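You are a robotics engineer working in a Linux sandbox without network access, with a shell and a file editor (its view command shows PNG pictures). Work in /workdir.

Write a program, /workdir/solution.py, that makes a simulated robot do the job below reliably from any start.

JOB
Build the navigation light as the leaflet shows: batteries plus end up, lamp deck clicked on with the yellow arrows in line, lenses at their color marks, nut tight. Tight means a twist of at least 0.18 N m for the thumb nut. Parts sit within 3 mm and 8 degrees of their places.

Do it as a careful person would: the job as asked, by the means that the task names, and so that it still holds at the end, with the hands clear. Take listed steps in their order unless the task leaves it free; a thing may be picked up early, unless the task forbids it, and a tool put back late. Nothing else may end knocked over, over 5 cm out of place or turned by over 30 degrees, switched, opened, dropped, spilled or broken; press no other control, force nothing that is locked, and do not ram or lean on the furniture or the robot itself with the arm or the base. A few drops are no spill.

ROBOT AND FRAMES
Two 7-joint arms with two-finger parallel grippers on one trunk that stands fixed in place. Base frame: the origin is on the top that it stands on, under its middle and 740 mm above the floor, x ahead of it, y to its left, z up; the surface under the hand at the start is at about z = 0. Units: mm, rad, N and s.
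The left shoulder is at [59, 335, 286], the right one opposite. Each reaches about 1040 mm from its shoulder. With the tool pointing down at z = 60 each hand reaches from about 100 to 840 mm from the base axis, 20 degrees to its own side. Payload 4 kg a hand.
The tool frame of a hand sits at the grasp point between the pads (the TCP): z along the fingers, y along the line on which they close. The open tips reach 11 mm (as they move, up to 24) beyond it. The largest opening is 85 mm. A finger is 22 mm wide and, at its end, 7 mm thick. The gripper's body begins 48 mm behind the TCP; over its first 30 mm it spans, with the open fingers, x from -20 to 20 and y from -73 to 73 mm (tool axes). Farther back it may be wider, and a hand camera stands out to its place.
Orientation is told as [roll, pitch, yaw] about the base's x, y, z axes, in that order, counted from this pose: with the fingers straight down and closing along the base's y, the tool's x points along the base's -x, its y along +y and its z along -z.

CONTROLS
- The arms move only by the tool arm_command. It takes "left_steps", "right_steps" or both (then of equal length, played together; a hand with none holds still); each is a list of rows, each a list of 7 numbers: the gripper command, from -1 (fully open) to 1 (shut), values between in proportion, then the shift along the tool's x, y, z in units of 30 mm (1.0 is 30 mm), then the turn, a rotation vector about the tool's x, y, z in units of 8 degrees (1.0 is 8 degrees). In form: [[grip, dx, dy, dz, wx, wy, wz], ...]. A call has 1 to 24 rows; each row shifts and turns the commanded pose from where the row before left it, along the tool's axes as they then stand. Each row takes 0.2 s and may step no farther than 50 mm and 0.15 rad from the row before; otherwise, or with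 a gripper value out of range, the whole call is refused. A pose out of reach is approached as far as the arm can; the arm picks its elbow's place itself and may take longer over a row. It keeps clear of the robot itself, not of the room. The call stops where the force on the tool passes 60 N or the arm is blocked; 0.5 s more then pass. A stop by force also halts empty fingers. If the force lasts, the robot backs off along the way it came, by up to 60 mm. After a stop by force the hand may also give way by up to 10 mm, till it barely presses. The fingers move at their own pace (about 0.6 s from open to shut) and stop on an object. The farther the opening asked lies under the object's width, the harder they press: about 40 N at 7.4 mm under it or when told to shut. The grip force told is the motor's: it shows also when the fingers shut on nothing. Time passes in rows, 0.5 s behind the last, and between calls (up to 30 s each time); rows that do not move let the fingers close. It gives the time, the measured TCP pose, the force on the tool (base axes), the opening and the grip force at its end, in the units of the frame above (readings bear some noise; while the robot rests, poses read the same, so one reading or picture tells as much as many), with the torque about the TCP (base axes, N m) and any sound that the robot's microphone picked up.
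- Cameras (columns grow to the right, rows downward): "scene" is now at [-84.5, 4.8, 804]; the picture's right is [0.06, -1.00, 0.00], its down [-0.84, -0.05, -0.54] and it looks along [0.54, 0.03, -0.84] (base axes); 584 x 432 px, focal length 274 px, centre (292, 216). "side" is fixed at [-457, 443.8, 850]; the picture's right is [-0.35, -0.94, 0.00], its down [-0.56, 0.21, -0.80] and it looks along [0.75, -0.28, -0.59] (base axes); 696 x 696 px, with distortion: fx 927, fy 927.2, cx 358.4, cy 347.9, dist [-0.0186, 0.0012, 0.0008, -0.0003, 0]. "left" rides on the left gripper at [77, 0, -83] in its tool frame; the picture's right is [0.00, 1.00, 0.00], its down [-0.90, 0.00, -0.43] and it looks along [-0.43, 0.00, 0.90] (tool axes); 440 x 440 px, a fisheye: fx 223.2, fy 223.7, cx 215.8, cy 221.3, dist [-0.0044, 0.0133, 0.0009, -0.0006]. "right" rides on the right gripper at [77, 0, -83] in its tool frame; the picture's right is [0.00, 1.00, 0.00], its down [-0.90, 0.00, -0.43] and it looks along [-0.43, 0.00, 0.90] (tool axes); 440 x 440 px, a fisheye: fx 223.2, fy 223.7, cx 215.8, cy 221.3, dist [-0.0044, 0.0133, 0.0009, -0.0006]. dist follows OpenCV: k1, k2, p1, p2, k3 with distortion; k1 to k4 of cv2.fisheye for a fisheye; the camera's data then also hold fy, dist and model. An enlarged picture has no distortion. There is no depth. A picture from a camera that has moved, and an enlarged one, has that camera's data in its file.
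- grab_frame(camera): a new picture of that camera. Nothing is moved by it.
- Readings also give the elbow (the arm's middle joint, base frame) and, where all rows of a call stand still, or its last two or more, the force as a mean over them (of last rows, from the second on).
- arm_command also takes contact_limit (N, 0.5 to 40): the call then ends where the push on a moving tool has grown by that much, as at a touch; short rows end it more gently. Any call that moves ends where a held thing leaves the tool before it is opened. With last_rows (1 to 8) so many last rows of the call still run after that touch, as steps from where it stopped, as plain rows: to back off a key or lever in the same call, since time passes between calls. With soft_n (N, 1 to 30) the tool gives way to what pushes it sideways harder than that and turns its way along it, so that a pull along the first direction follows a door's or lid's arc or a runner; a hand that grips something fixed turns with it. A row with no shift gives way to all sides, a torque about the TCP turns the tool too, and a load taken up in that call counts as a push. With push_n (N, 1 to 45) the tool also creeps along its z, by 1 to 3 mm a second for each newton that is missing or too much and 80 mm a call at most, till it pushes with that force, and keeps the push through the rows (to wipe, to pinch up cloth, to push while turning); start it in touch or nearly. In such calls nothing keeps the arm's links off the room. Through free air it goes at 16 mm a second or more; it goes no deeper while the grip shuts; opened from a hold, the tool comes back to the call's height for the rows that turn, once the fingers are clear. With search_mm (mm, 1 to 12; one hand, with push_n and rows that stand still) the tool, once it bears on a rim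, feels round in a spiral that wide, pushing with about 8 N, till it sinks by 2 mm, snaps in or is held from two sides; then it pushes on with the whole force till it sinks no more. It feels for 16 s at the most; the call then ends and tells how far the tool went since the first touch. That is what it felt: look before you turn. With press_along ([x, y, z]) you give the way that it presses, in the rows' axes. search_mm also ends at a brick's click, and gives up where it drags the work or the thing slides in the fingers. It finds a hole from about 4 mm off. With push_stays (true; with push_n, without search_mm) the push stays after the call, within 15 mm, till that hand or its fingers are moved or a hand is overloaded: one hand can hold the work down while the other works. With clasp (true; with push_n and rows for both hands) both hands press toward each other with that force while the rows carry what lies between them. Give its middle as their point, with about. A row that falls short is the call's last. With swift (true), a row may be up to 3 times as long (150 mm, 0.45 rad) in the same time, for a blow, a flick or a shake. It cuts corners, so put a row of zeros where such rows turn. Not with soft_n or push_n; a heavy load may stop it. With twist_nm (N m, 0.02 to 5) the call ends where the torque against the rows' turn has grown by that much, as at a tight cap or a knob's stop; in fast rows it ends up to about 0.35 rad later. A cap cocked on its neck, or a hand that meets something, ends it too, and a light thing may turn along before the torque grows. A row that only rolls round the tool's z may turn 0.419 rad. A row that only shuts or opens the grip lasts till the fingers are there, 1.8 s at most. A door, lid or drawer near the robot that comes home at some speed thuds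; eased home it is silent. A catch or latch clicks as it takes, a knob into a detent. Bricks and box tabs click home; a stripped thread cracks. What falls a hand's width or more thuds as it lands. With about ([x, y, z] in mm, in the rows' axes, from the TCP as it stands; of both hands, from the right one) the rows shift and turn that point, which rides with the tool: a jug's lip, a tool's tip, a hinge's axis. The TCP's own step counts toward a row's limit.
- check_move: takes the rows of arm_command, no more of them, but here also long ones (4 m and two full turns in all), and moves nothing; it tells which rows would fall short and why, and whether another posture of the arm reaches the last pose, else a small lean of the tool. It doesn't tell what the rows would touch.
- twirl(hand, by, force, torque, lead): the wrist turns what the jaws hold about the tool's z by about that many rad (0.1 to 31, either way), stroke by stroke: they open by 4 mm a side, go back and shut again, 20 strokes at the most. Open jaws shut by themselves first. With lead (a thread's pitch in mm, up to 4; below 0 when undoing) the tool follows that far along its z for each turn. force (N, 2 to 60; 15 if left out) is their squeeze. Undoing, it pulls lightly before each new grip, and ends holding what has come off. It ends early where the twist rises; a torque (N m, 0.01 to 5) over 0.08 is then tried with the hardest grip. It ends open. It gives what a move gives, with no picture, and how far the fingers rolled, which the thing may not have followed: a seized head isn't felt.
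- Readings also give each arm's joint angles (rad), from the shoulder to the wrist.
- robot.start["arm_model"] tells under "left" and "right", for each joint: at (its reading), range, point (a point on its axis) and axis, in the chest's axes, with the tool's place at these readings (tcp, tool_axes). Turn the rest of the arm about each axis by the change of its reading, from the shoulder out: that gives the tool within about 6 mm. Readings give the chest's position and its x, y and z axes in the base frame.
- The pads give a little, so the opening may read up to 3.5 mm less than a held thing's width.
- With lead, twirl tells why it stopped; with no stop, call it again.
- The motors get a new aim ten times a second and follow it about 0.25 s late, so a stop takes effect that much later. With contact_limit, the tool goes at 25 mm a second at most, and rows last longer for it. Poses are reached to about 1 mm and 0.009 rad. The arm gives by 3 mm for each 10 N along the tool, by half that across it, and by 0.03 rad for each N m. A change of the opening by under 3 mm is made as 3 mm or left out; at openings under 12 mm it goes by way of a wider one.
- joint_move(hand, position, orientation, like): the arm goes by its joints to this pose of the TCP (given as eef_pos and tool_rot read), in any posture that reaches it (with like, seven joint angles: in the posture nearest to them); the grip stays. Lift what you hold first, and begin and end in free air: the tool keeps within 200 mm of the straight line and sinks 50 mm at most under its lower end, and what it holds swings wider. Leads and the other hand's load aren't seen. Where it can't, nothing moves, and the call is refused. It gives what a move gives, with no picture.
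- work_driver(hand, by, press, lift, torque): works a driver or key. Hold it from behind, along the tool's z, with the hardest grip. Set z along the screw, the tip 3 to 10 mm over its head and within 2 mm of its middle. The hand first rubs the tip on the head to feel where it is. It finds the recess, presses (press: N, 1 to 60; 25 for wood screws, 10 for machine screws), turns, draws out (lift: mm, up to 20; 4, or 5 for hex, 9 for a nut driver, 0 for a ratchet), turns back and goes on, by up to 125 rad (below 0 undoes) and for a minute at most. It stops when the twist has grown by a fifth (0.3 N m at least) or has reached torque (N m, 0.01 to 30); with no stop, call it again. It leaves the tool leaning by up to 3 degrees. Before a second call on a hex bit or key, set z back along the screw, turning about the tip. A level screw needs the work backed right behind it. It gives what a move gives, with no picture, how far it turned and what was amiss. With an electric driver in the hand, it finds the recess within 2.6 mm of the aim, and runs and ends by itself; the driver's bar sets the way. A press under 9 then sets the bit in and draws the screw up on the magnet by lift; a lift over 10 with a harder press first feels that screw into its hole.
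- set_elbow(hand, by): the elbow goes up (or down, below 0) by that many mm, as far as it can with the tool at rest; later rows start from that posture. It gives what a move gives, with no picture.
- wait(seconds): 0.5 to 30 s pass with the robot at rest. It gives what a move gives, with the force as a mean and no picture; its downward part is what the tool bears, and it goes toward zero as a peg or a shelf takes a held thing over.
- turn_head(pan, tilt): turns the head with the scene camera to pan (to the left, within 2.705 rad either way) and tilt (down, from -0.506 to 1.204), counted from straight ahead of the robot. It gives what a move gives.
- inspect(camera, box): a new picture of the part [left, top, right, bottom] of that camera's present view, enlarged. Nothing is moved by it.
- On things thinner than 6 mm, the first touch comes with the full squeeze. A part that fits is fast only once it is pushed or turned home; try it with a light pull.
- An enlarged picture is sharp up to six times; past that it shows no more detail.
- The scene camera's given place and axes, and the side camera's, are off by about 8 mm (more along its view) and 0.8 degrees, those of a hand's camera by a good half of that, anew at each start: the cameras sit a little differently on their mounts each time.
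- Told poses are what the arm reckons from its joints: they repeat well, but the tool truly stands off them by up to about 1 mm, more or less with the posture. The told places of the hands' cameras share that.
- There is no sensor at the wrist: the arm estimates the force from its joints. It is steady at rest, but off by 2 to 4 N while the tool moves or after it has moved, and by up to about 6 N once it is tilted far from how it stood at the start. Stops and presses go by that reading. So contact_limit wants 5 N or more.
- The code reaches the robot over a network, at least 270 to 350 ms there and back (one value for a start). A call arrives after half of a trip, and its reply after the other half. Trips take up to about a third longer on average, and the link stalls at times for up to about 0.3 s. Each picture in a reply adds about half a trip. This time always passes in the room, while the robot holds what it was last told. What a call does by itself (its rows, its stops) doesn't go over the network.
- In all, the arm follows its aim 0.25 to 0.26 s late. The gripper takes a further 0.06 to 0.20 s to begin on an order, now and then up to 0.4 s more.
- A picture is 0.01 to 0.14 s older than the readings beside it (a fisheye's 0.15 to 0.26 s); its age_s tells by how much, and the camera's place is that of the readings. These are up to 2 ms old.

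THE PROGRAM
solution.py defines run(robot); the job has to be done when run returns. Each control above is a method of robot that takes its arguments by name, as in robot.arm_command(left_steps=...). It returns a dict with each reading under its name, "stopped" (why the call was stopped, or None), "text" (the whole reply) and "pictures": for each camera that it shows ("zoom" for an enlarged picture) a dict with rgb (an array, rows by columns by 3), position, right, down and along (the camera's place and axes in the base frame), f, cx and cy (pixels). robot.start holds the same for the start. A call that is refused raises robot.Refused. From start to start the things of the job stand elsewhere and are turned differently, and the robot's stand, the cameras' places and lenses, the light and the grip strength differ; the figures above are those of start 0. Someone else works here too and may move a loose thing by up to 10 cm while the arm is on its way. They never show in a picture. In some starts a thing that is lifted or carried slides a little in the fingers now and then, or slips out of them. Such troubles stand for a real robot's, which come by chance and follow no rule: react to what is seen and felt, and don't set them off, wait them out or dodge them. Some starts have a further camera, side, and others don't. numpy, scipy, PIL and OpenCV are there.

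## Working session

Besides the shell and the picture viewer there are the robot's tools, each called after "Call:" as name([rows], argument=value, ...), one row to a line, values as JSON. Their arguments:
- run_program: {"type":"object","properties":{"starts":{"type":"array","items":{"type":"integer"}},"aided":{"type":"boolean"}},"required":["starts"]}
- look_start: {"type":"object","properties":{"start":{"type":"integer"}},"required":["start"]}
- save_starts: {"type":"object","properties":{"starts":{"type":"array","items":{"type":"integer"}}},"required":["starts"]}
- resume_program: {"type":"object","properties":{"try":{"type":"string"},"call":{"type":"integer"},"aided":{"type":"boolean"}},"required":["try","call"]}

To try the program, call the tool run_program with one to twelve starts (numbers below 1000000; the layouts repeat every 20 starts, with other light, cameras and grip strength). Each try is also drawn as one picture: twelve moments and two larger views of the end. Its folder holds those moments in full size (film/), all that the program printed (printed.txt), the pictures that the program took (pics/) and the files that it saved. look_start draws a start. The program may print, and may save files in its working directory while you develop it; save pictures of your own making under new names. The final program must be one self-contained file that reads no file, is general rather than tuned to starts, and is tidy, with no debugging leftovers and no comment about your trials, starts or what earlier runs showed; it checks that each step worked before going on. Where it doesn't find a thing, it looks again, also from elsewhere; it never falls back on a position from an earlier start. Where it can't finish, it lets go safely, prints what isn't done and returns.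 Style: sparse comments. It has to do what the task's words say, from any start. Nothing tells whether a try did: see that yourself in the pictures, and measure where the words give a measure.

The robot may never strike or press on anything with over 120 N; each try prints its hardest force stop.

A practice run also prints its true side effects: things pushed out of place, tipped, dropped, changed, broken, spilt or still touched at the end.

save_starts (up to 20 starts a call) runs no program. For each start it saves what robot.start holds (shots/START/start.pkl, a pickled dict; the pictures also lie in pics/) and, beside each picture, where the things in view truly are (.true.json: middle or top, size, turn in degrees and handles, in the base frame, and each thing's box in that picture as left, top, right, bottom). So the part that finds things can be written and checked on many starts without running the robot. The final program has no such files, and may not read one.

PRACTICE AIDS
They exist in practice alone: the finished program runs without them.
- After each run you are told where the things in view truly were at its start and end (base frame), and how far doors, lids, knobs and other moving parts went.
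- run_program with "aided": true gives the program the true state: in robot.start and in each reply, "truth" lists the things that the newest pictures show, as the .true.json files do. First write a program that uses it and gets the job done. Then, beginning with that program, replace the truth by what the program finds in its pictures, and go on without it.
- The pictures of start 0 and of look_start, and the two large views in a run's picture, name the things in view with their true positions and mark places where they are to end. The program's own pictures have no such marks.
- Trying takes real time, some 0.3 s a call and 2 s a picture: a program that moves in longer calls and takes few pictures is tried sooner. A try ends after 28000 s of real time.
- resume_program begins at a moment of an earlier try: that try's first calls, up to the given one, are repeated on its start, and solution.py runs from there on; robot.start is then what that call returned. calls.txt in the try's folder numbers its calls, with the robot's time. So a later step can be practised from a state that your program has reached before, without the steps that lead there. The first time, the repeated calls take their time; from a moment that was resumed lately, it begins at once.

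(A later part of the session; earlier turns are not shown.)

```bash
cd /workdir; cat src/g_hands.py
```

```text
# ---------------------------------------------------------------- picking up and putting down

STANDOFF = 85
TIGHT = np.array([2, 2, 0.4, 0.006, 0.012, 0.015])
LOOSE = np.array([5, 2, 5, 0.01, 0.2, 0.1])


class Grasp:
    """The tool's pose on a part: fingertips at a level, closing along y of place, leaning about their lower corner."""

    def __init__(self, level, width, lean=0, flip=False, cost=0.0, edge=7.0, place=np.eye(4)):
        self.width, self.opening, self.cost = width, min(width + 18, 84), cost + abs(lean) / 25
        corner = place @ shift(edge, 0, level + 3.5) @ turn(y=lean * DEG) @ shift(-7)
        self.pose = corner @ DOWN @ shift(z=3.5 - tip_reach(width)) @ turn(z=np.pi * flip)


def leaning(level, width, leans, **more):
    return [Grasp(level, width, lean, flip, **more) for lean in leans for flip in (False, True)]


def wall(radius, side, bearing=0):
    return turn(z=bearing * DEG) @ shift(radius) @ turn(z=side * np.pi / 2)


def building_grasps(shape):
    """The grasps in which a part is built in. A battery is held near the pads' edge, to clear its neighbours."""
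    if shape is DECK:
        return [Grasp(50.8, 9, cost=0.4 * (1 + np.cos(spin)), place=turn(z=spin)) for spin in circle(18)]
    if shape in LENSES:
        return [Grasp(26.3, 5.5, cost=abs(bearing) / 25, place=wall(24.85, side, bearing))
                for bearing in (0, -20, 20) for side in (-1, 1)]
    if shape is SEAL:
        return [Grasp(2.5, 7, place=wall(27.1, side)) for side in (-1, 1)]
    if shape is BATTERY:
        return leaning(35, 14, [0], place=shift(6))
    return [Grasp(*{LAMP: (7, 17.5), LID: (8.3, 22), NUT: (5.5, 25.5)}[shape])]


def shifting_grasps(shape):
    """The grasps in which a part is moved or turned over on the table."""
    if shape in LENSES:
        span = shape.solids[0].span
        by_wall = [grasp for side in (-1, 1) for grasp in leaning(20, 7, (18, 35), place=wall(24.4, side))]
        by_edges = leaning(9, 55.2 * np.sin(span), [45], edge=5 - 24.45 * np.cos(span), place=turn(z=np.pi), cost=1)
        by_ends = leaning(2, 35.8, [45], edge=2, place=inverse(shape.rests[2]) @ turn(z=np.pi / 2), cost=1)
        return building_grasps(shape) + by_wall + by_edges + by_ends
    if shape is SEAL:
        return [grasp for side in (-1, 1) for grasp in leaning(1.2, 7, (0, 6), place=wall(27.1, side))]
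    if shape is BASE:
        return [grasp for spin in circle(12) for grasp in leaning(26, 50, (0, 15, 30), place=turn(z=spin))]
    upturned = shape.upturned(np.eye(4))
    return {BATTERY: leaning(30, 14, (0, 18, 33, 45)) + leaning(24, 14, (45,), place=upturned),
            DECK: leaning(51, 9, (0, 20)) + leaning(10, 61, (30, 42, 54, 66, 78, 90), edge=-2),
            LAMP: leaning(2, 17.5, (0, 20, 35, 45)),
            LID: leaning(8.3, 22, (0, 15, 30), edge=5) + leaning(4, 63, (38, 46, 54), edge=3, place=upturned),
            NUT: leaning(2, 25.5, (0, 20, 35, 45), edge=4) + leaning(1, 25.5, (45,), edge=4, place=upturned)}[shape]


def rescuing_grasps(shape):
    """Grasps from above on a part that has fallen over, to get it out of a tight place."""
    grasps = []
    for place in (inverse(rest) @ turn(z=yaw) for rest in shape.rests[1:] if shape is not DECK for yaw in circle(4)):
        hull = apply(inverse(place), shape.hull)
        width = round(np.ptp(hull[:, 1]), 1)
        if hull[np.abs(hull[:, 1]) > width / 2 - 0.5, 2].max() > 4:
            grasps += [Grasp(2, width, lean, flip, 1.5, 7 - lean / 9, place) for lean in (0, 22, 45) for flip in (False, True)]
    return grasps


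def rests(shape):
    """The poses in which a part may be let go, the most upright first."""
    if shape in LENSES:
        return shape.rests[:2] + [shape.resting(shape.rests[1] @ turn(z=roll * DEG)) for roll in (-85, 85)] + shape.rests[2:]
    tipped = {DECK: [20], LID: [68, 74]}.get(shape, [])
    return sorted(shape.rests + [shape.resting(turn(y=pitch * DEG)) for pitch in tipped], key=tilt)


def settled(shape, pose):
    """Where a part ends when it is let go. A tipped one falls upright; a lens on its edge rolls onto its back."""
    facing = turn(z=heading(pose[:2, 2]))
    if shape in LENSES and abs(pose[2, 1]) > 0.5:
        return shift(*apply(pose, shape.centre + (19, 0, 0))[:2]) @ facing @ shape.rests[1]
    if any(abs(tilt(pose) - tilt(rest)) < 0.1 for rest in shape.rests):
        return pose
    foot = min(apply(pose, shape.hull), key=lambda point: point[2])
    return shift(*foot[:2]) @ facing @ shift(-31)


def spins(pose, free=True):
    """A pose, and if it is free to spin about its axis, the others that are as good."""
    if not free:
        return [pose]
    return [pose @ turn(z=heading(pose[2, :2]) * (abs(pose[2, 2]) < 0.9) + spin) for spin in circle(18)]


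def spun_like(pose, like):
    relative = pose[:3, :3].T @ like[:3, :3]
    return pose @ turn(z=np.arctan2(relative[1, 0] - relative[0, 1], relative[0, 0] + relative[1, 1]))


def is_round(shape, building):
    return shape in (BATTERY, SEAL, LAMP, LID, NUT) or (shape is DECK and not building)


def alike(shape, pose, building):
    """The poses that are all the same to a grasp."""
    return [spun for twin in twins(shape, pose) for spun in spins(twin, is_round(shape, building))]


class Move:
    """A way to take a part with one hand and bring it to a goal, on the light (building) or on the table."""

    def __init__(self, grasp, tool, pick, goal, cost, building):
        self.hand, self.grasp, self.tool, self.pick = pick.hand, grasp, tool, pick
        self.goal, self.cost, self.building = goal, cost, building


class Hands(Bench):
    """Takes parts from the table and sets them down."""

    def __init__(self, robot):
        super().__init__(robot)
        self.blocked = []

    def rise(self, part, pose):
        """How far a part is lifted from a pose to pass over the others."""
        hull = apply(pose, part.shape.hull)
        tops = [other.top for other in self.others(part) if np.linalg.norm((other.middle - hull.mean(0))[:2]) < 170]
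        return max(max(tops + [50]) + 22 - hull[:, 2].min(), 25)

    def reachable(self, hand, tools, track, costs, opening, skip):
        usable = [i for i, tool in enumerate(tools) if tool[2, 2] < -0.25 and abs(tool[2, 1]) < 0.56]
        if not usable:
            return []
        costs = np.broadcast_to(costs, len(tools))[usable] + [3 * tools[i][2, 1] ** 2 for i in usable]
        plans = self.plans(hand, [track(tools[i]) for i in usable], costs, opening, skip)
        for plan in plans:
            plan.index = usable[plan.index]
        return plans

    def fetches(self, hand, part, tools, costs, opening):
        """Plans for taking a part with the tool at these poses. Those that were found blocked come last."""
        rise = self.rise(part, part.pose)
        costs = costs + np.array([3 * sum(np.abs((tool - other) * (1, 1, 1, 0.03)).max() < 0.3 for other in self.blocked)
                                  for tool in tools])
        return self.reachable(hand, tools, lambda tool: [tool @ shift(z=-STANDOFF), tool @ shift(z=-30), tool, shift(z=rise) @ tool],
                              costs, opening, [part])

    def picks(self, part, grasps, building):
        """The best way to each grasp, as {(hand, grasp): (tool pose, plan)}."""
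        poses, best = alike(part.shape, part.pose, building), {}
        for hand in HANDS:
            for opening in sorted({grasp.opening for grasp in grasps}):
                options = [(grasp, pose @ grasp.pose) for grasp in grasps if grasp.opening == opening for pose in poses]
                costs = [grasp.cost + self.idle(hand) for grasp, _ in options]
                for plan in self.fetches(hand, part, [tool for _, tool in options], costs, opening):
                    best.setdefault((hand, options[plan.index][0]), (options[plan.index][1], plan))
        return best

    def landings(self, hand, part, width, options, building, costs=0.0):
        """Plans for options of (goal of the part, tool's pose on the part)."""
        rise = self.rise(part, options[0][0])

        def track(tool):
            if building:
                return [shift(z=rise) @ tool @ shift(-45 - min(part.shape.size, 32)), shift(z=rise) @ tool, tool]
            return [shift(z=rise) @ tool, tool, tool @ shift(z=-60)]

        return self.reachable(hand, [goal @ on_part for goal, on_part in options], track, costs, width + 8,
                              [part] + [self.base] * building)

    def free_to_spin(self, part, building):
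        return is_round(part.shape, building) and not (building and part.shape is BATTERY)

    def best_move(self, part, picks, goals, building):
        moves = []
        for hand, width in dict.fromkeys((hand, grasp.width) for hand, grasp in picks):
            options = [(pose, grasp, goal) for picker, grasp in picks if (picker, grasp.width) == (hand, width)
                       for goal in goals for pose in spins(goal, self.free_to_spin(part, building))]
            costs = [picks[hand, grasp][1].cost for _, grasp, _ in options]
            if min(costs) < min([move.cost for move in moves], default=np.inf):
                for plan in self.landings(hand, part, width, [(pose, grasp.pose) for pose, grasp, _ in options], building, costs)[:1]:
                    _, grasp, goal = options[plan.index]
                    moves.append(Move(grasp, *picks[hand, grasp], goal, plan.cost, building))
        return min(moves, key=lambda move: move.cost, default=None)

    def free_spots(self, part):
        """Places with room round them that both arms reach well, the best first."""
        spots = np.array([(x, y, 0) for x in range(220, 560, 15) for y in range(-300, 301, 15)], float)
        balls = np.vstack([other.balls for other in self.others(part)])
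        room = (np.linalg.norm(spots[:, None, :2] - balls[:, :2], axis=2) - balls[:, 3]).min(1) - part.shape.size
        room = np.minimum(room, self.room.gap(spots[:, None] + (0, 0, 60), np.zeros(1)) - 90)
        merit = np.minimum(room, 60) - 0.15 * np.linalg.norm(spots - (340, 0, 0), axis=1)
        kept = []
        for i in np.argsort(-merit):
            if room[i] > 10 and all(np.linalg.norm(spots[i] - spot) > 60 for spot in kept):
                kept.append(spots[i])
        return kept[:8]

    def table_goals(self, part, spot, rest):
        if part is self.base:
            return [shift(*spot) @ turn(z=heading(part.pose[:, 0]) + yaw) for yaw in (0, -0.3, 0.3)]
        return [shift(*spot) @ turn(z=yaw) @ rest for yaw in (circle(12) if part.shape in LENSES or 0.1 < tilt(rest) < 3 else [0])]

    def open_goals(self, part, goals):
        """Of the goals for a part, those at which it stands, or lies so that a hand can stand it up."""
        if abs(goals[0][2, 2]) > 0.1:
            return goals
        shape = part.shape
        grasps = [grasp for grasp in shifting_grasps(shape) if grasp.pose[2, 2] < -0.25 or shape in LENSES]
        options = [(i, pose @ grasp.pose) for i, goal in enumerate(goals)
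                   for pose in alike(shape, settled(shape, goal), False) for grasp in grasps]
        opening = max(grasp.opening for grasp in grasps)
        plans = [plan for hand in HANDS for plan in self.fetches(hand, part, [tool for _, tool in options], 0.0, opening)]
        limit = min([plan.cost for plan in plans], default=0) + 0.8
        return [goals[i] for i in sorted({options[plan.index][0] for plan in plans if plan.cost < limit})]

    def shifting_move(self, part, grasps):
        """A move that leaves the part upright, or nearer to it, on a free spot."""
        picks, spots = self.picks(part, grasps, False), self.free_spots(part)
        for rest in rests(part.shape):
            if not picks or tilt(rest) > tilt(part.pose) + 0.7:
                break
            moves = []
            for k, spot in enumerate(spots):
                goals = self.open_goals(part, self.table_goals(part, spot, rest))
                move = goals and self.best_move(part, picks, goals, False)
                if move:
                    move.cost += 0.4 * k
                    moves.append(move)
                    if len(moves) == 3:
                        break
            if moves:
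                return min(moves, key=lambda move: move.cost)
        return None

    def nudge(self, part):
        """Pushes a part that no grasp reaches out into the open, with the shut fingertips."""
        balls = np.vstack([other.balls for other in self.others(part)] + [self.room.trunk])
        hull, tracks, costs, moves = apply(part.pose, part.shape.hull), [], [], []
        for yaw in circle(16):
            way = turn(z=yaw)[:3, 0]
            room = [min((np.linalg.norm(hull[:, None] + s * way - balls[:, :3], axis=2) - balls[:, 3]).min(),
                        self.room.gap(hull[None] + s * way, 0)[0] - 15, 40) for s in (0, 10, 20, 30, 45)]
            if min(room) > min(room[0] - 2, 5) and room[-1] > min(room[0] + 5, 35):
                behind = shift(*part.middle[:2], 3) @ turn(z=yaw) @ shift(((hull - part.middle) @ way).min() - 18)
                for spin, lean in ((spin, lean) for spin in circle(4) for lean in (0, 0.4, -0.4)):
                    tool = behind @ turn(x=lean) @ shift(z=9 * abs(lean)) @ turn(z=spin) @ DOWN @ shift(z=-tip_reach(0))
                    tracks.append([shift(z=STANDOFF) @ tool, tool, shift(*25 * way) @ tool, shift(*50 * way) @ tool])
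                    costs.append(abs(lean) - room[-1] / 20)
                    moves.append(shift(*45 * way))
        plans = [plan for hand in HANDS if tracks for plan in self.plans(hand, tracks, np.array(costs), 0, [part])]
        if not plans:
            part.lose(part.middle)
            raise Setback(f"no hand reaches the {part.name}")
        plan = min(plans, key=lambda plan: plan.cost)
        hand, (_, tool, _, end) = plan.hand, tracks[plan.index]
        note(f"NUDGE {part.name} {hand} cost {plan.cost:.2f} {P4(tool @ DOWN)} to {P4(end @ DOWN)}")  # dbg
        self.start(plan)
        self.grip(hand, 0.0)
        if self.approach(hand, tool, -50 * UP, contact_limit=7):
            self.glide(hand, end, step=5, contact_limit=9)
        self.glide(hand, shift(z=STANDOFF) @ self.pose(hand), step=15)
        part.lose(apply(moves[plan.index], part.middle))

    def pick(self, part, choose):
        """Looks at a part and takes it, by the move that choose gives. Where glare spoils that look, one from above does."""
        seen_from_above = False
        for _ in range(7):
            if part.pose is None:
                self.search(part)
            move = choose()
            if move is None:
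                self.nudge(part)
                continue
            hand, standoff = move.hand, move.tool @ shift(z=-STANDOFF)
            note(f"pick {part.name} {hand} {move.building} cost {move.cost:.2f} tool {P4(move.tool @ DOWN)} goal {P4(move.goal)}")  # dbg
            distance, angle = difference(standoff, self.pose(hand))
            if distance < 45 and angle < 0.5 and np.abs(move.pick.postures[0] - self.joints(hand)).max() < 0.6:
                self.opening[hand] = move.grasp.opening
                self.glide(hand, standoff)
            else:
                self.start(move.pick)
                self.grip(hand, move.grasp.opening)
            if not self.measure(part, hand, 26) and not seen_from_above:
                before = part.middle
                self.search(part)
                seen_from_above = part.exact and np.linalg.norm(part.middle - before) < 10
                continue
            planned = move.tool @ inverse(move.grasp.pose)
            part.pose = max(twins(part.shape, part.pose), key=lambda pose: pose[:3, 2] @ planned[:3, 2])
            if is_round(part.shape, move.building):
                part.pose = spun_like(part.pose, planned)
            tool = part.pose @ move.grasp.pose
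            distance, angle = difference(tool, move.tool)
            if distance < 14 and angle < 0.3:
                self.take(part, hand, tool, move.grasp)
                return move
        raise Setback(f"the {part.name} does not keep its place")

    def approach(self, hand, goal, way, **options):
        """Moves to a pose over the last stretch way, making up for what the arm lags across it."""
        if not self.glide(hand, shift(*-way) @ goal, step=18):
            return False
        lag = (self.pose(hand) - goal)[:3, 3]
        lag -= unit(way) * (lag @ unit(way))
        return self.glide(hand, shift(*-np.clip(lag, -1, 1)) @ goal, step=5, **options)

    def hover(self, hand, goal, tolerance):
        """Comes down to a pose, again if need be, till what the arm lags is made up for; tells whether the way was free."""
        aim = goal
        for _ in range(5):
            self.glide(hand, shift(z=6) @ aim, step=18)
            if not self.glide(hand, aim, step=3, contact_limit=9):
                return False
            miss = (goal - self.pose(hand))[:3, 3]
            if np.linalg.norm(miss[:2]) < tolerance:
                break
            aim = shift(*0.8 * np.clip(miss, -1.5, 1.5)) @ aim
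        return True

    def take(self, part, hand, tool, grasp):
        if not self.approach(hand, tool, 32 * tool[:3, 2], contact_limit=9) and difference(tool, self.pose(hand))[0] > 2:
            self.blocked += [tool, tool @ turn(z=np.pi)]
            self.glide(hand, self.pose(hand) @ shift(z=-STANDOFF))
            raise Setback(f"the fingers met something over the {part.name}")
        width = self.grip(hand, 0.0)
        if abs(width - grasp.width + 0.7) > 3:
            self.blocked += [tool, tool @ turn(z=np.pi)]
            self.grip(hand, grasp.opening)
            self.glide(hand, self.aim[hand] @ shift(z=-STANDOFF))
            raise Setback(f"the fingers missed the {part.name}")
        off_centre = (inverse(self.pose(hand)) @ tool)[1, 3]
        part.hand, part.width = hand, width
        part.in_hand = shift(y=-off_centre) @ inverse(self.pose(hand)) @ part.pose
        self.glide(hand, shift(z=self.rise(part, part.pose)) @ self.aim[hand], step=20)

    def check_grip(self, part):
        """Measures how a part sits in the fingers; tells whether it was made out."""
        hand, shape = part.hand, part.shape
        view, tool, others = self.picture(hand, part.middle, shape.size + 14), self.pose(hand), self.bodies(part)
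        frame = tool @ shift(z=tip_reach(self.width(hand)) - 6)

        def fitted(start, spread, reach, handicap):
            pose, quality = fit(shape.shown(start), start, [view], spread, reach, others, frame)
            note(f"   grip {part.name} q{quality:.2f} {REL(frame, part.pose, pose)} {TRUE(self, part) if not handicap else ''}")  # dbg
            return quality - handicap, pose

        guesses = [fitted(part.pose, TIGHT, 2.7, 0), fitted(part.pose, LOOSE, 5.5, 0.13)]
        if shape in (NUT, LID):
            guesses.append(fitted(shape.upturned(part.pose), TIGHT, 4, 0.1))
        if max(quality for quality, _ in guesses) < 0.4:
            guesses += [fitted(frame @ shift(z=slide) @ turn(y=pitch * DEG) @ inverse(frame) @ part.pose, LOOSE, 4, 0.2)
                        for slide in (0, 6) for pitch in (-24, -12, 0, 12, 24)]
        quality, pose = max(guesses, key=lambda guess: guess[0])
        if quality > 0.2:
            part.pose, part.in_hand = pose, inverse(tool) @ pose
        show(view, [part], "grip", others)  # dbg
        return quality > 0.2

    def carry(self, part, goal, building):
        """Brings a held part over its goal."""
        hand = part.hand
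        options = [(pose, inverse(part.in_hand)) for pose in spins(goal, self.free_to_spin(part, building))]
        part.hand = None
        plans = self.landings(hand, part, part.width, options, building)
        part.hand = hand
        if not plans:
            raise Setback(f"the {part.name} cannot be brought to its place")
        self.start(plans[0])

    def release(self, part, back=60.0):
        hand = part.hand
        part.hand = None
        self.grip(hand, np.clip(part.width + (7 if part.width < 20 else 14), 12.2, 85))
        self.glide(hand, self.aim[hand] @ shift(z=-back), step=15)

    def set_down(self, part, goal):
        hand = part.hand
        self.carry(part, goal, False)
        before = part.in_hand
        self.check_grip(part)
        if difference(before, part.in_hand)[1] > 0.1:
            self.carry(part, goal, False)
        if is_round(part.shape, False):
            goal = spun_like(goal, part.pose)
        tool = goal @ inverse(part.in_hand)
        self.glide(hand, shift(z=14) @ tool, step=18)
        self.glide(hand, shift(z=-1) @ tool, step=3, contact_limit=6)
        self.release(part)
        part.pose, part.exact = settled(part.shape, goal), False

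    def put_aside(self, part):
        """Sets a held part down on a free spot, as upright as it can, or else as it hangs from the upright hand."""
        hanging = [shift(z=z) @ part.shape.resting(DOWN @ part.in_hand) for z in (1, 8)]
        for goal in (goal for rest in rests(part.shape) + hanging for spot in self.free_spots(part)[:4]
                     for goal in self.table_goals(part, spot, rest)):
            try:
                return self.set_down(part, goal)
            except Setback:
                if not part.hand:
                    raise
        raise Setback(f"there is no place to put the {part.name}")

    def back_off(self, hand):
        """Lifts a hand, with what it holds, clear of the parts round it."""
        part, tool = self.held(hand), self.pose(hand)
        lowest = (apply(tool, self.body(hand)[:, :3])[:, 2] - self.body(hand)[:, 3]).min()
        tops = [other.top for other in self.others(part) if np.linalg.norm((other.middle - tool[:3, 3])[:2]) < 170]
        if lowest < max(tops + [50]) + 12:
            self.aim[hand] = tool
            self.glide(hand, shift(z=max(tops + [50]) + 22 - lowest) @ tool, step=12)
```

```bash
cd /workdir; cat src/h_job.py
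```

```text
# ---------------------------------------------------------------- the job

ORDER = [BATTERY] * 4 + [SEAL, DECK, LAMP, *LENSES, LID, NUT]
SEATED = np.array([2, 2, 3, 0.03, 0.03, 0.1])
# Ways in which the seal ring hangs on the battery holder: shift toward its low side, height, tilt in degrees.
HANGS = ((0, 28, 8), (0, 35, 11), (0.4, 37.5, 15), (1.3, 36, 20), (2, 37, 25), (4.5, 42.5, 11), (4, 40, 19))
PITCH = 1.0
TWIST = 0.38


class Job(Hands):
    """Builds the light."""

    def prepare(self):
        """Finds the parts, sets the hands' cameras right and sees that the base stands within easy reach."""
        for hand in HANDS:
            self.glide(hand, shift(z=430 - self.pose(hand)[2, 3]) @ self.pose(hand), step=45)
        self.survey()
        for hand in HANDS:
            if not any(self.calibrate(hand) for _ in range(5)):
                raise Setback(f"the {hand} hand's camera could not be set right")
            if hand == HANDS[0]:
                self.correct_survey()
        for part in self.parts:
            if part.pose is None and part.shape is not BLOCK:
                self.search(part)

    def awkward(self):
        """Whether some seat is out of easy reach for both hands."""
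        for shape in (BATTERY, SEAL, *LENSES):
            part = Part(shape)
            for seat in self.seats(shape):
                options = [(pose, grasp.pose) for grasp in building_grasps(shape)
                           for pose in spins(self.base.pose @ seat, shape is SEAL)]
                plans = [plan for hand in HANDS for plan in self.landings(hand, part, 14, options, True)]
                if min([plan.cost for plan in plans], default=np.inf) > 1.5:
                    return True
        return False

    def choose(self, part):
        """The move that builds a part in, or else one that brings it nearer to that."""
        move = None
        if tilt(part.pose) < 0.3 and part is not self.base:
            goals = [self.base.pose @ seat for seat in self.seats(part.shape)]
            move = self.best_move(part, self.picks(part, building_grasps(part.shape), True), goals, True)
        if move is None or move.pick.cost > 3.2:
            roomier = self.shifting_move(part, shifting_grasps(part.shape))
            if move is None or (roomier and roomier.pick.cost < move.pick.cost - 1.5):
                move = roomier
        return move or self.shifting_move(part, rescuing_grasps(part.shape))

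    def sight(self, hand):
        """Measures where the light stands; tells whether that is about where it was thought to be."""
        base, before = self.base, self.base.pose
        if not self.measure(base, hand):
            if not self.take_stock([self.picture(hand, base.middle, 200)], [base]):
                self.search(base)
            return False
        distance, angle = difference(before, base.pose)
        return distance < 12 and (angle < 0.2 or LID in base.shape.pieces)

    def circle_light(self, hand):
        """Takes the hand's camera about a quarter of the way round the light."""
        yaws = heading((self.pose(hand) @ inverse(DOWN))[:, 0]) + np.array([1.2, 1.6, 2.0, -1.6])
        for plan in self.vantage(hand, (*self.base.middle[:2], self.base.top), 90, yaws, [0], 20)[:1]:
            self.start(plan)

    def watch(self, hand):
        """Measures the light from close above, going back over it if it had to be looked for."""
        for _ in range(4):
            if self.sight(hand):
                return
            self.circle_light(hand)
        raise Setback("the base does not keep its place")

    def height(self, part, goal):
        """How far a held part is above its goal."""
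        return ((self.pose(part.hand) @ part.in_hand) - goal)[2, 3]

    def push(self, hand, force, **options):
        return self.rows(hand, np.zeros((4, 6)), push_n=force, **options)

    def line_up(self, part, seat):
        """Brings a held part over its seat; gives its goal."""
        for _ in range(4):
            self.carry(part, self.base.pose @ seat, True)
            if self.sight(part.hand):
                break
        else:
            raise Setback("the base does not keep its place")
        if not self.check_grip(part) or tilt(part.pose) > 12 * DEG:
            raise Setback(f"the {part.name} has shifted in the fingers")
        goal = self.base.pose @ seat
        if self.free_to_spin(part, True):
            goal = spun_like(goal, part.pose)
        self.glide(part.hand, shift(z=self.height(part, goal)) @ goal @ inverse(part.in_hand), step=20)
        return goal

    def lower(self, part, goal, slack=2.5):
        """Lets a held part down into its seat, feeling for it if need be; tells whether it came within slack of it."""
        hand, tool = part.hand, goal @ inverse(part.in_hand)
        bottom, entry = LEVELS[part.shape]
        if not self.glide(hand, shift(z=entry - bottom + 10) @ tool, step=5, contact_limit=9) and part.shape is not DECK:
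            return False
        if self.hover(hand, shift(z=entry - bottom + 4) @ tool, 0.45):
            self.glide(hand, shift(z=-self.height(part, goal) - 1) @ self.aim[hand], step=4, contact_limit=7)
        note(f"   {part.name} height {self.height(part, goal):.1f} off {((self.pose(hand) @ part.in_hand) - goal)[:2, 3]}")  # dbg
        for _ in range(4):
            before = self.height(part, goal)
            self.push(hand, 10)
            if self.height(part, goal) > before - 2:
                break
        if self.height(part, goal) > slack:
            note(f"   {part.name} FEEL at {self.height(part, goal):.1f}")  # dbg
            self.push(hand, 10, search_mm=2.5)
        note(f"   {part.name} height {self.height(part, goal):.1f} off {((self.pose(hand) @ part.in_hand) - goal)[:2, 3]}")  # dbg
        return -4 < self.height(part, goal) < slack

    def seal_pose(self, hand):
        """How the seal ring lies on the base, in the base's frame; or None."""
        self.watch(hand)
        base, others = self.base.pose, [self.base.body]
        view = self.picture(hand, apply(base, (0, 0, 35)), 48)
        guesses = [shift(z=z) for z in (24.2, 28, 32, 36, 44)]
        guesses += [turn(z=yaw) @ shift(x, 0, z) @ turn(y=pitch * DEG) for yaw in circle(16) for x, z, pitch in HANGS]
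        guesses.sort(key=lambda guess: -view.likeness(*view.cover(SEAL, base @ guess, others))[0])
        fits = [fit(SEAL.solids, base @ guess, [view], np.array([2, 2, 3, 0.1, 0.1, 0.01]), 2.7, others) for guess in guesses[:5]]
        pose, quality = max(fits, key=lambda found: found[1])
        ring = Part(SEAL); ring.pose = pose; show(view, [ring], "seal", others); note(f"   seal q{quality:.2f} {P4(inverse(base) @ pose)} {TRUE(self, ring)}")  # dbg
        return inverse(base) @ pose if quality > 0.35 else None

    def press_seal(self, hand, pose):
        """Pushes the ring down with a fingertip on its high side, drawing that side outward."""
        slope, frame = tilt(pose), turn(z=heading(pose[:2, 2]) + np.pi)
        inner, level = 26.3, 31.5
        if apply(pose, SEAL.hull)[:, 2].max() > 46:
            cells = [x + np.sqrt(49 - max(abs(y) - 11.5, 0) ** 2) for x, y in HOLES @ frame[:2, :2] if abs(y) < 18.5]
            inner, level = max(max(cells) + 1, pose[:3, 3] @ frame[:3, 0] + 24.6 * np.cos(slope) - 8 * np.sin(slope)), 44
        opening, frame = inner + 27, self.base.pose @ frame
        tools = [frame @ shift(inner - opening / 2) @ turn(z=side * np.pi / 2) @ DOWN @ shift(z=-tip_reach(opening)) for side in (-1, 1)]
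        for plan in self.plans(hand, [[shift(z=z) @ tool for z in (110, level)] for tool in tools], 0.0, opening, [self.base])[:1]:
            tool = tools[plan.index]
            self.start(plan)
            self.grip(hand, opening)
            if self.hover(hand, shift(z=72) @ tool, 0.45):
                if not self.glide(hand, shift(z=level - 72) @ self.aim[hand], step=3, contact_limit=6):
                    self.glide(hand, shift(*3 * (level > 40) * frame[:3, 0]) @ self.aim[hand], step=0.6, push_n=10)
                    self.push(hand, 12)
            note("   seal pressed to", self.pose(hand)[2, 3] - tip_reach(opening))  # dbg
            self.glide(hand, shift(z=115) @ tool, step=18)

    def fit_seal(self, part, goal):
        """No finger fits between ring and batteries, so the ring is let go just over them and then pressed home.

        It swings toward the fingers as they open. If it still hangs in the end, the deck's rim presses it.
        """
        hand, tool = part.hand, goal @ inverse(part.in_hand)
        lead = 1.7 * unit((goal - tool)[:2, 3])
        if not self.hover(hand, shift(*lead, self.base.top - 1 - goal[2, 3]) @ tool, 0.3):
            return False
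        self.release(part, 45)
        part.lose(self.base.middle)
        for _ in range(6):
            pose = self.seal_pose(hand)
            if pose is None:
                self.circle_light(hand)
                pose = self.seal_pose(hand)
            if pose is None:
                raise Setback("the seal ring missed the base")
            if pose[2, 3] < ON_BASE[SEAL][0] + 2.5 and tilt(pose) < 5 * DEG:
                break
            self.press_seal(hand, pose)
        return True

    def click_deck(self, part, goal):
        self.heard.clear()
        self.lower(part, goal, 6)
        for force in (22, 34, 45):
            if not self.heard and self.height(part, goal) < 6:
                self.push(part.hand, force)
                note(f"   {part.name} height {self.height(part, goal):.1f} {self.heard}")  # dbg
        return any("snap" in sound or "click" in sound for sound in self.heard)

    def fit_lens(self, part, goal):
        """A lens may cling to the inner finger, so the open hand eases inward, and then shuts to feel whether it is empty."""
        hand = part.hand
        if not self.lower(part, goal):
            return False
        part.hand = None
        self.grip(hand, 12.6)
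        self.glide(hand, shift(*2.5 * unit((goal - self.pose(hand))[:2, 3])) @ self.aim[hand], step=1.3)
        self.glide(hand, shift(z=20) @ self.aim[hand], step=5)
        if self.grip(hand, 0.0) > 3:
            part.hand = hand
            return False
        self.glide(hand, shift(z=45) @ self.aim[hand], step=15)
        return True

    def screw_nut(self, part, goal):
        """Runs the nut down its thread, all but the last turn. At the thread's start it may jump off and take again."""
        hand = part.hand
        if not self.lower(part, goal, 9.5):
            return False
        angle = 2 * np.pi * (self.height(part, goal) - 1) / PITCH
        part.hand, part.pose, self.opening[hand] = None, goal, part.width + 13
        for _ in range(8):
            if angle < 1:
                break
            reply = self.call("twirl", hand=hand, by=min(angle, 11), lead=PITCH, force=15, torque=0.25)
            self.aim[hand] = self.pose(hand)
            if not reply["stopped"]:
                angle -= 11
            elif "come off" in reply["stopped"]:
                self.grip(hand, part.width + 13)
            else:
                break
        self.tighten(part, hand)
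        return True

    def tighten(self, nut, hand):
        """Turns the nut till the twist ends three strokes in a row. Pressing on it keeps the base from turning along."""
        arm, grasp, firm = self.arms[hand], building_grasps(NUT)[0], 0
        for _ in range(40):
            self.grip(hand, grasp.width + 13)
            self.roll(hand, -1.4 - np.sign(arm.axes[6] @ arm.tool[:3, 2]) * self.joints(hand)[6])
            self.measure(self.base, hand)
            nut.pose = spun_like(self.base.pose @ self.seats(NUT)[0], self.pose(hand) @ inverse(grasp.pose))
            self.glide(hand, nut.pose @ grasp.pose @ turn(z=0.1))
            if abs(self.grip(hand, 0.0) - grasp.width) > 3:
                break
            self.push(hand, 16)
            before = self.pose(hand)
            self.roll(hand, 2.3, 0.1, push_n=16, twist_nm=TWIST)
            firm = firm + 1 if difference(before, self.pose(hand))[1] < 1.2 else 0
            note("   stroke", round(difference(before, self.pose(hand))[1], 2), [(t['name'][-4:], t['centre'], t['yaw']) for t in self.state.get('truth') or [] if 'nut' in t['name'] or 'base' in t['name']])  # dbg
            if firm == 3:
                break
        self.grip(hand, grasp.width + 13)
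        self.glide(hand, self.pose(hand) @ shift(z=-60), step=15)
        if firm < 3:
            nut.lose(self.base.middle)
            raise Setback("the thumb nut does not get tight")

    def insert(self, part, seat):
        """Puts a held part in its seat and lets go of it."""
        hand = part.hand
        put = {SEAL: self.fit_seal, DECK: self.click_deck, NUT: self.screw_nut,
               **dict.fromkeys(LENSES, self.fit_lens)}.get(part.shape, self.lower)
        for _ in range(3):
            if put(part, self.line_up(part, seat)):
                break
            note("MISSED", part.name)  # dbg
            self.back_off(hand)
        else:
            raise Setback(f"the {part.name} does not go into its seat")
        if part.hand:
            self.release(part, 65)

    def confirm(self, part, seat, hand):
        """Sees that a part is in its seat, if need be from other sides."""
        shape = part.shape
        for look in range(3):
            part.pose, part.exact = self.base.pose @ seat, True
            self.watch(hand)
            goal, others = self.base.pose @ seat, [self.base.body]
            view = self.picture(hand, apply(goal, shape.centre), shape.size + 14)
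            part.pose, quality = fit(shape.solids, goal, [view], SEATED, 4, others)
            note(f"   confirm {part.name} q{quality:.2f} {P4(inverse(goal) @ part.pose)} {TRUE(self, part)}")  # dbg
            show(view, [part], "confirm", others)  # dbg
            distance, angle = difference(goal, part.pose)
            if quality > 0.42 and distance < 3 and angle < 8 * DEG:
                return
            if look < 2:
                self.circle_light(hand)
        part.lose(self.base.middle)
        raise Setback(f"the {part.name} is not in its seat")

    def recover(self):
        """Gets the hands clear of the parts, and empty."""
        for hand in HANDS:
            try:
                self.back_off(hand)
                if self.held(hand):
                    self.put_aside(self.held(hand))
            except Setback:
                if self.held(hand):
                    raise

    def build_in(self, shape):
        reason = None
        for _ in range(18):
            try:
                if self.base.pose is None:
                    self.search(self.base)
                part = min((part for part in self.parts if part.shape is shape),
                           key=lambda part: 0 if part.pose is None else np.linalg.norm(part.middle - self.base.middle))
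                if not self.built and self.awkward():
                    part = self.base
                move = self.pick(part, lambda: self.choose(part))
                if not move.building:
                    self.set_down(part, move.goal)
                    continue
                seat = min(self.seats(shape), key=lambda seat: difference(self.base.pose @ seat, move.goal)[0])
                self.insert(part, seat)
                if shape is not SEAL:
                    self.confirm(part, seat, move.hand)
            except Setback as setback:
                note("SETBACK", setback)  # dbg
                self.recover()
                if isinstance(setback, Missing) and isinstance(reason, Missing):
                    raise
                reason = setback
                continue
            self.parts.remove(part)
            self.built.append((shape, seat))
            self.base.shape = BASE.joined(self.built)
            return
        raise Setback(reason or f"the {shape.name} cannot be brought into reach")

    def withdraw(self):
        """Lets go of what is still held, on whatever lies under it, and parks the arms."""
        for hand in HANDS:
            try:
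                part = self.held(hand)
                if part:
                    self.glide(hand, shift(z=-apply(part.pose, part.shape.hull)[:, 2].min()) @ self.pose(hand), 5, contact_limit=6)
                    self.release(part)
                self.back_off(hand)
                self.park(hand)
            except Setback as setback:
                print(f"The {hand} arm stays where it is: {setback}.")


def run(robot):
    warnings.simplefilter("ignore")
    job = Job(robot)
    try:
        job.prepare()
        for shape in ORDER:
            job.build_in(shape)
    except Setback as setback:
        print(f"Not built in: {', '.join(shape.name for shape in ORDER[len(job.built):])}. Why: {setback}.")
    job.withdraw()
```

```bash
cd /workdir; cp -r src dev/src_before_046; cat dev/ed.py; cat dev/off.py; cat dev/dbg.py; cat dev/sum.py; cat dev/x_drop.py
```

```text
def sub(f,a,b):
    f='/workdir/src/'+f; s=open(f).read(); assert s.count(a)==1,(f,a,s.count(a)); open(f,'w').write(s.replace(a,b))
def between(f,a,b,new):
    f='/workdir/src/'+f; s=open(f).read(); assert s.count(a)==1,(f,a,s.count(a)); i=s.index(a); j=s.index(b,i) if b else len(s); open(f,'w').write(s[:i]+new+s[j:])
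A,B,C,D,E,F,G,H='a_base.py b_arm.py c_shape.py d_vision.py e_rig.py f_bench.py g_hands.py h_job.py'.split()
import sys,glob,pickle,time
src=''.join(open(f).read() for f in sorted(glob.glob('/workdir/src/[a-h]_*.py')))
src=''.join(l for l in src.splitlines(True) if not l.rstrip().endswith('# dbg'))
exec(compile(src,'/workdir/dev/_all.py','exec')); open('/workdir/dev/_all.py','w').write(src)
warnings.simplefilter('ignore')
np.set_printoptions(precision=2,suppress=True,linewidth=170)
def P4(T): return 'None' if T is None else '(%.1f %.1f %.1f|y%.1f t%.1f)'%(*T[:3,3],heading(T[:3,0])/DEG,tilt(T)/DEG)
BY={s.name:s for s in SHAPES}
class R: pass
def offline(run,view,state):
    st=pickle.load(open(f'/workdir/runs/{run}/state_{state:03d}.pkl','rb')); d=pickle.load(open(glob.glob(f'/workdir/runs/{run}/v{view:03d}_*.pkl')[0],'rb'))
    r=R(); r.start=pickle.load(open('/workdir/shots/0/start.pkl','rb')); r.start['arm_model']=st['model']
    job=Job(r); job.parts=[]
    for n,pose,ex,h in d['parts']:
        p=Part(BY[n]); p.pose,p.exact=pose,ex; job.parts.append(p)
        if n=='base': job.base=p
    job.built=[(BY[n],s) for n,s in d['built']]
    if job.built: job.base.shape=BASE.joined(job.built)
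    job.room.low,job.room.high,job.room.leaflet=st['room']
    for h in HANDS: job.state[h+'_joint angles']=PARK.copy()
    return job


import time as _time
_T0=_time.time()
np.set_printoptions(precision=2,suppress=True,linewidth=200)
def note(*a):
    with open('log.txt','a') as f: print(*a,file=f)
def P4(T):
    return 'None' if T is None else '(%.1f %.1f %.1f|y%.1f t%.1f)'%(*T[:3,3],heading(T[:3,0])/DEG,tilt(T)/DEG)
def REL(frame,a,b):
    d=inverse(frame)@b@inverse(a)@frame
    return '[%.1f %.1f %.1f|%.1f %.1f %.1f]'%(*d[:3,3],*Rotation.from_matrix(d[:3,:3]).as_rotvec()/DEG)
def TRUE(rig,part):
    tr=[t for t in rig.state.get('truth') or [] if t['name'].replace('light ','').replace(' segment','') in part.name]
    if not tr: return ''
    t=min(tr,key=lambda t:np.linalg.norm(part.middle-t['centre']))
    return f"TRUE d{np.round(part.middle-t['centre'],1)} y{t['yaw']} t{t['tilt']}"
CALLS=[0]
def note_call(rig,control,a,r):
    CALLS[0]+=1
    if control in('inspect','grab_frame','turn_head'): return
    h=a.get('hand') or ('left' if 'left_steps' in a else 'right' if 'right_steps' in a else getattr(rig,'_h','right')); rig._h=h
    t=rig.state
    extra=[l for l in r['text'].split('\n') if not l.startswith(('left_','right_','chest','head','clock','left joints','right joints','stopped in','truth'))]
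    o={k:v for k,v in a.items() if k not in('left_steps','right_steps','hand','position','orientation','like')}
    note(f"  #{CALLS[0]} [{t['clock']}] {control[:5]} {h[0]} {o or ''} p{t[h+'_eef_pos']} r{t[h+'_tool_rot']} F{t[h+'_ft_force']} Tz{t[h+'_torque'][2]} w{t[h+'_grip_width']}/{t[h+'_grip_force']}",'STOP:'+r['stopped'][:110] if r['stopped'] else '',' | '.join(extra)[:400])
def show(view,parts,what,others=()):
    s=1.5
    im=cv2.resize(np.ascontiguousarray(view.rgb[...,::-1]),None,fx=s,fy=s,interpolation=cv2.INTER_CUBIC)
    for p in parts:
        if p.pose is None: continue
        P,nr,off,st,idl=view.edges(*p.body,[o for o in others if o[1] is not p.pose],.8)
        for u,o,w in zip(view.project(P),off,st/np.maximum(idl,1e-3)):
            cv2.circle(im,tuple(int(x) for x in np.round(((u+.5)*s-.5)*8)),9,(255,255,0) if w>.4 and abs(o)<1.5 else (255,0,255),-1,cv2.LINE_AA,3)
    cv2.imwrite(f'o{view.tag}_{what}.jpg',im)
import pickle as _pickle, base64 as _b64
def save(job):
    d=dict(parts=[(p.name,p.pose,p.exact) for p in job.parts],built=[(s.name,seat) for s,seat in job.built],mounts=job.mounts,tints=job.tints,
           room=(job.room.low,job.room.high,job.room.leaflet),opening=job.opening,aim=job.aim,calls=CALLS[0],model=MODEL0[0],
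           frames={k:{kk:(vv.shape if kk=='rgb' else vv) for kk,vv in f.items()} for k,f in job.frames.items()})
    _pickle.dump(d,open(f'state_{CALLS[0]:03d}.pkl','wb')); note('STATE',CALLS[0],len(job.built))
MODEL0=[None]
_init=Rig.__init__
def _patched(self,robot):
    if RESUME:
        d=_pickle.loads(_b64.b64decode(RESUME)); robot.start['arm_model']=d['model']; robot.start.setdefault('pictures',{})
    MODEL0[0]=robot.start['arm_model']; _init(self,robot)
Rig.__init__=_patched
def restore(job):
    d=_pickle.loads(_b64.b64decode(RESUME)); by={s.name:s for s in SHAPES}
    job.parts=[]
    for n,pose,sh in d['parts']:
        p=Part(by[n]); p.pose,p.exact=pose,sh; job.parts.append(p)
        if n=='base': job.base=p
    job.built=[(by[n],seat) for n,seat in d['built']]
    if job.built: job.base.shape=BASE.joined(job.built)
    job.mounts,job.tints,job.opening,job.aim=d['mounts'],d['tints'],d['opening'],d['aim']; CALLS[0]=d['calls']
    job.room.low,job.room.high,job.room.leaflet=d['room']
    job.frames={k:{kk:(np.zeros(vv,'u1') if kk=='rgb' else vv) for kk,vv in f.items()} for k,f in d['frames'].items()}
def keep(rig,view,frame):
    c=view.camera
    _pickle.dump(dict(frame={**frame,'rgb':cv2.imencode('.png',frame['rgb'])[1]},mount=view.mount,tint=rig.tints[c],tool=rig.pose(c) if c in HANDS else None,width=rig.width(c) if c in HANDS else None,
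        parts=[(p.name,p.pose,p.exact,p.hand) for p in rig.parts],built=[(s.name,x) for s,x in getattr(rig,'built',[])],leaflet=rig.room.leaflet),open(f'v{view.tag}.pkl','wb'))

def run(robot):
    warnings.simplefilter("ignore")
    job = Job(robot)
    try:
        job.prepare() if not RESUME else restore(job)
        for shape in ORDER[len(job.built):STOP]:
            save(job)
            hook(job,shape)
            job.build_in(shape)
        save(job)
        if STOP: return
    except Setback as setback:
        note('GAVE UP',setback); print(f"Not built in: {', '.join(shape.name for shape in ORDER[len(job.built):])}. Why: {setback}.")
    job.withdraw(); import resource; note('END',job.state['clock'],round(_time.time()-_T0),resource.getrusage(0).ru_maxrss//1024)
def hook(job,shape): pass
#!/usr/bin/env python3
import sys,re,glob
for d in sorted(sum((glob.glob(f'/workdir/runs/{a}*') for a in sys.argv[1:]),[])):
    L=open(d+'/log.txt').read().split('\n'); out=[]; call=0; strokes=[]; seal=[]; conf=[]; low=[]
    for l in L:
        m=re.match(r'  #(\d+)',l)
        if m:
            call=m[1]
            if 'STOP:' in l and not re.search('changed by as much|torque grew|it sank',l): out.append(f'#{call} '+l.split('STOP:')[1][:130])
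            if 'heard' in l and not re.search('snap',l): out.append(f'#{call} '+re.search(r'heard[^|]*',l)[0])
            continue
        if re.match('SETBACK|MISSED|REFUSED|search|GAVE',l) or 'FEEL' in l: out.append(f'#{call} '+l.strip()[:110])
        if l.startswith('pick') and (' False ' in l or float(l.split('cost ')[1].split()[0])>2.5): out.append(f'#{call} '+l[:120])
        if l.startswith('   stroke'):
            y=re.findall(r'\], (-?[\d.]+)\)',l); strokes.append(l.split()[1]+(f'({float(y[0]):.0f},{float(y[1]):.0f})' if len(y)==2 else ''))
        if l.startswith('   seal q'): seal.append(re.sub(r'.*q([\d.]+) \(\S+ \S+ (\S+)\|\S+ (t[\d.]+).*',r'q\1 z\2 \3',l))
        if l.startswith('   confirm'): conf.append(re.search(r'q([\d.]+)',l)[1][1:])
        if l.startswith('   measure') and float(re.search(r' (\d\.\d\d) ',l)[1])<0.58: low.append(f"#{call} "+' '.join(l.split('(')[0].split()[1:]))
        if l.startswith('   thumb nut height'): strokes.append('h'+l.split()[3])
        if l.startswith('   lamp deck height') and 'snap' in l: seal.append('snap@'+l.split()[3])
    print('==',d.split('/')[-1],L[-2][:30],open(d+'/printed.txt').read()[-200:]); print('  '+'\n  '.join(out)); print('  seal',seal,'\n  nut',' '.join(strokes),'\n  conf',' '.join(conf),'\n  low',low)

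_carry=Hands.carry
_rng=[None]
def carry(self,part,goal,building):
    if _rng[0] is None: _rng[0]=np.random.default_rng(int(abs(self.base.pose[0,3])*1000))
    rng=_rng[0]; src=self.pose(part.hand)[:3,3]
    _carry(self,part,goal,building)
    if building and not getattr(part,'tested',0):
        part.tested=1
        if rng.random()<0.6:
            hand=part.hand; back=(src-self.pose(hand)[:3,3])*(1,1,0)
            d=unit(back)*min(rng.uniform(20,160),np.linalg.norm(back))
            self.glide(hand,shift(*d)@self.aim[hand])
            near=part.middle; part.hand=None; self.opening[hand]=min(part.width+25,85)
            self.glide(hand,shift(*-unit(d)*45)@self.aim[hand],step=16)
            part.lose(near); self.grip(hand,0); note('DROP',part.name,near,np.linalg.norm((near-self.base.middle)[:2])); raise Setback(f'the {part.name} slipped (test)')
Hands.carry=carry
```

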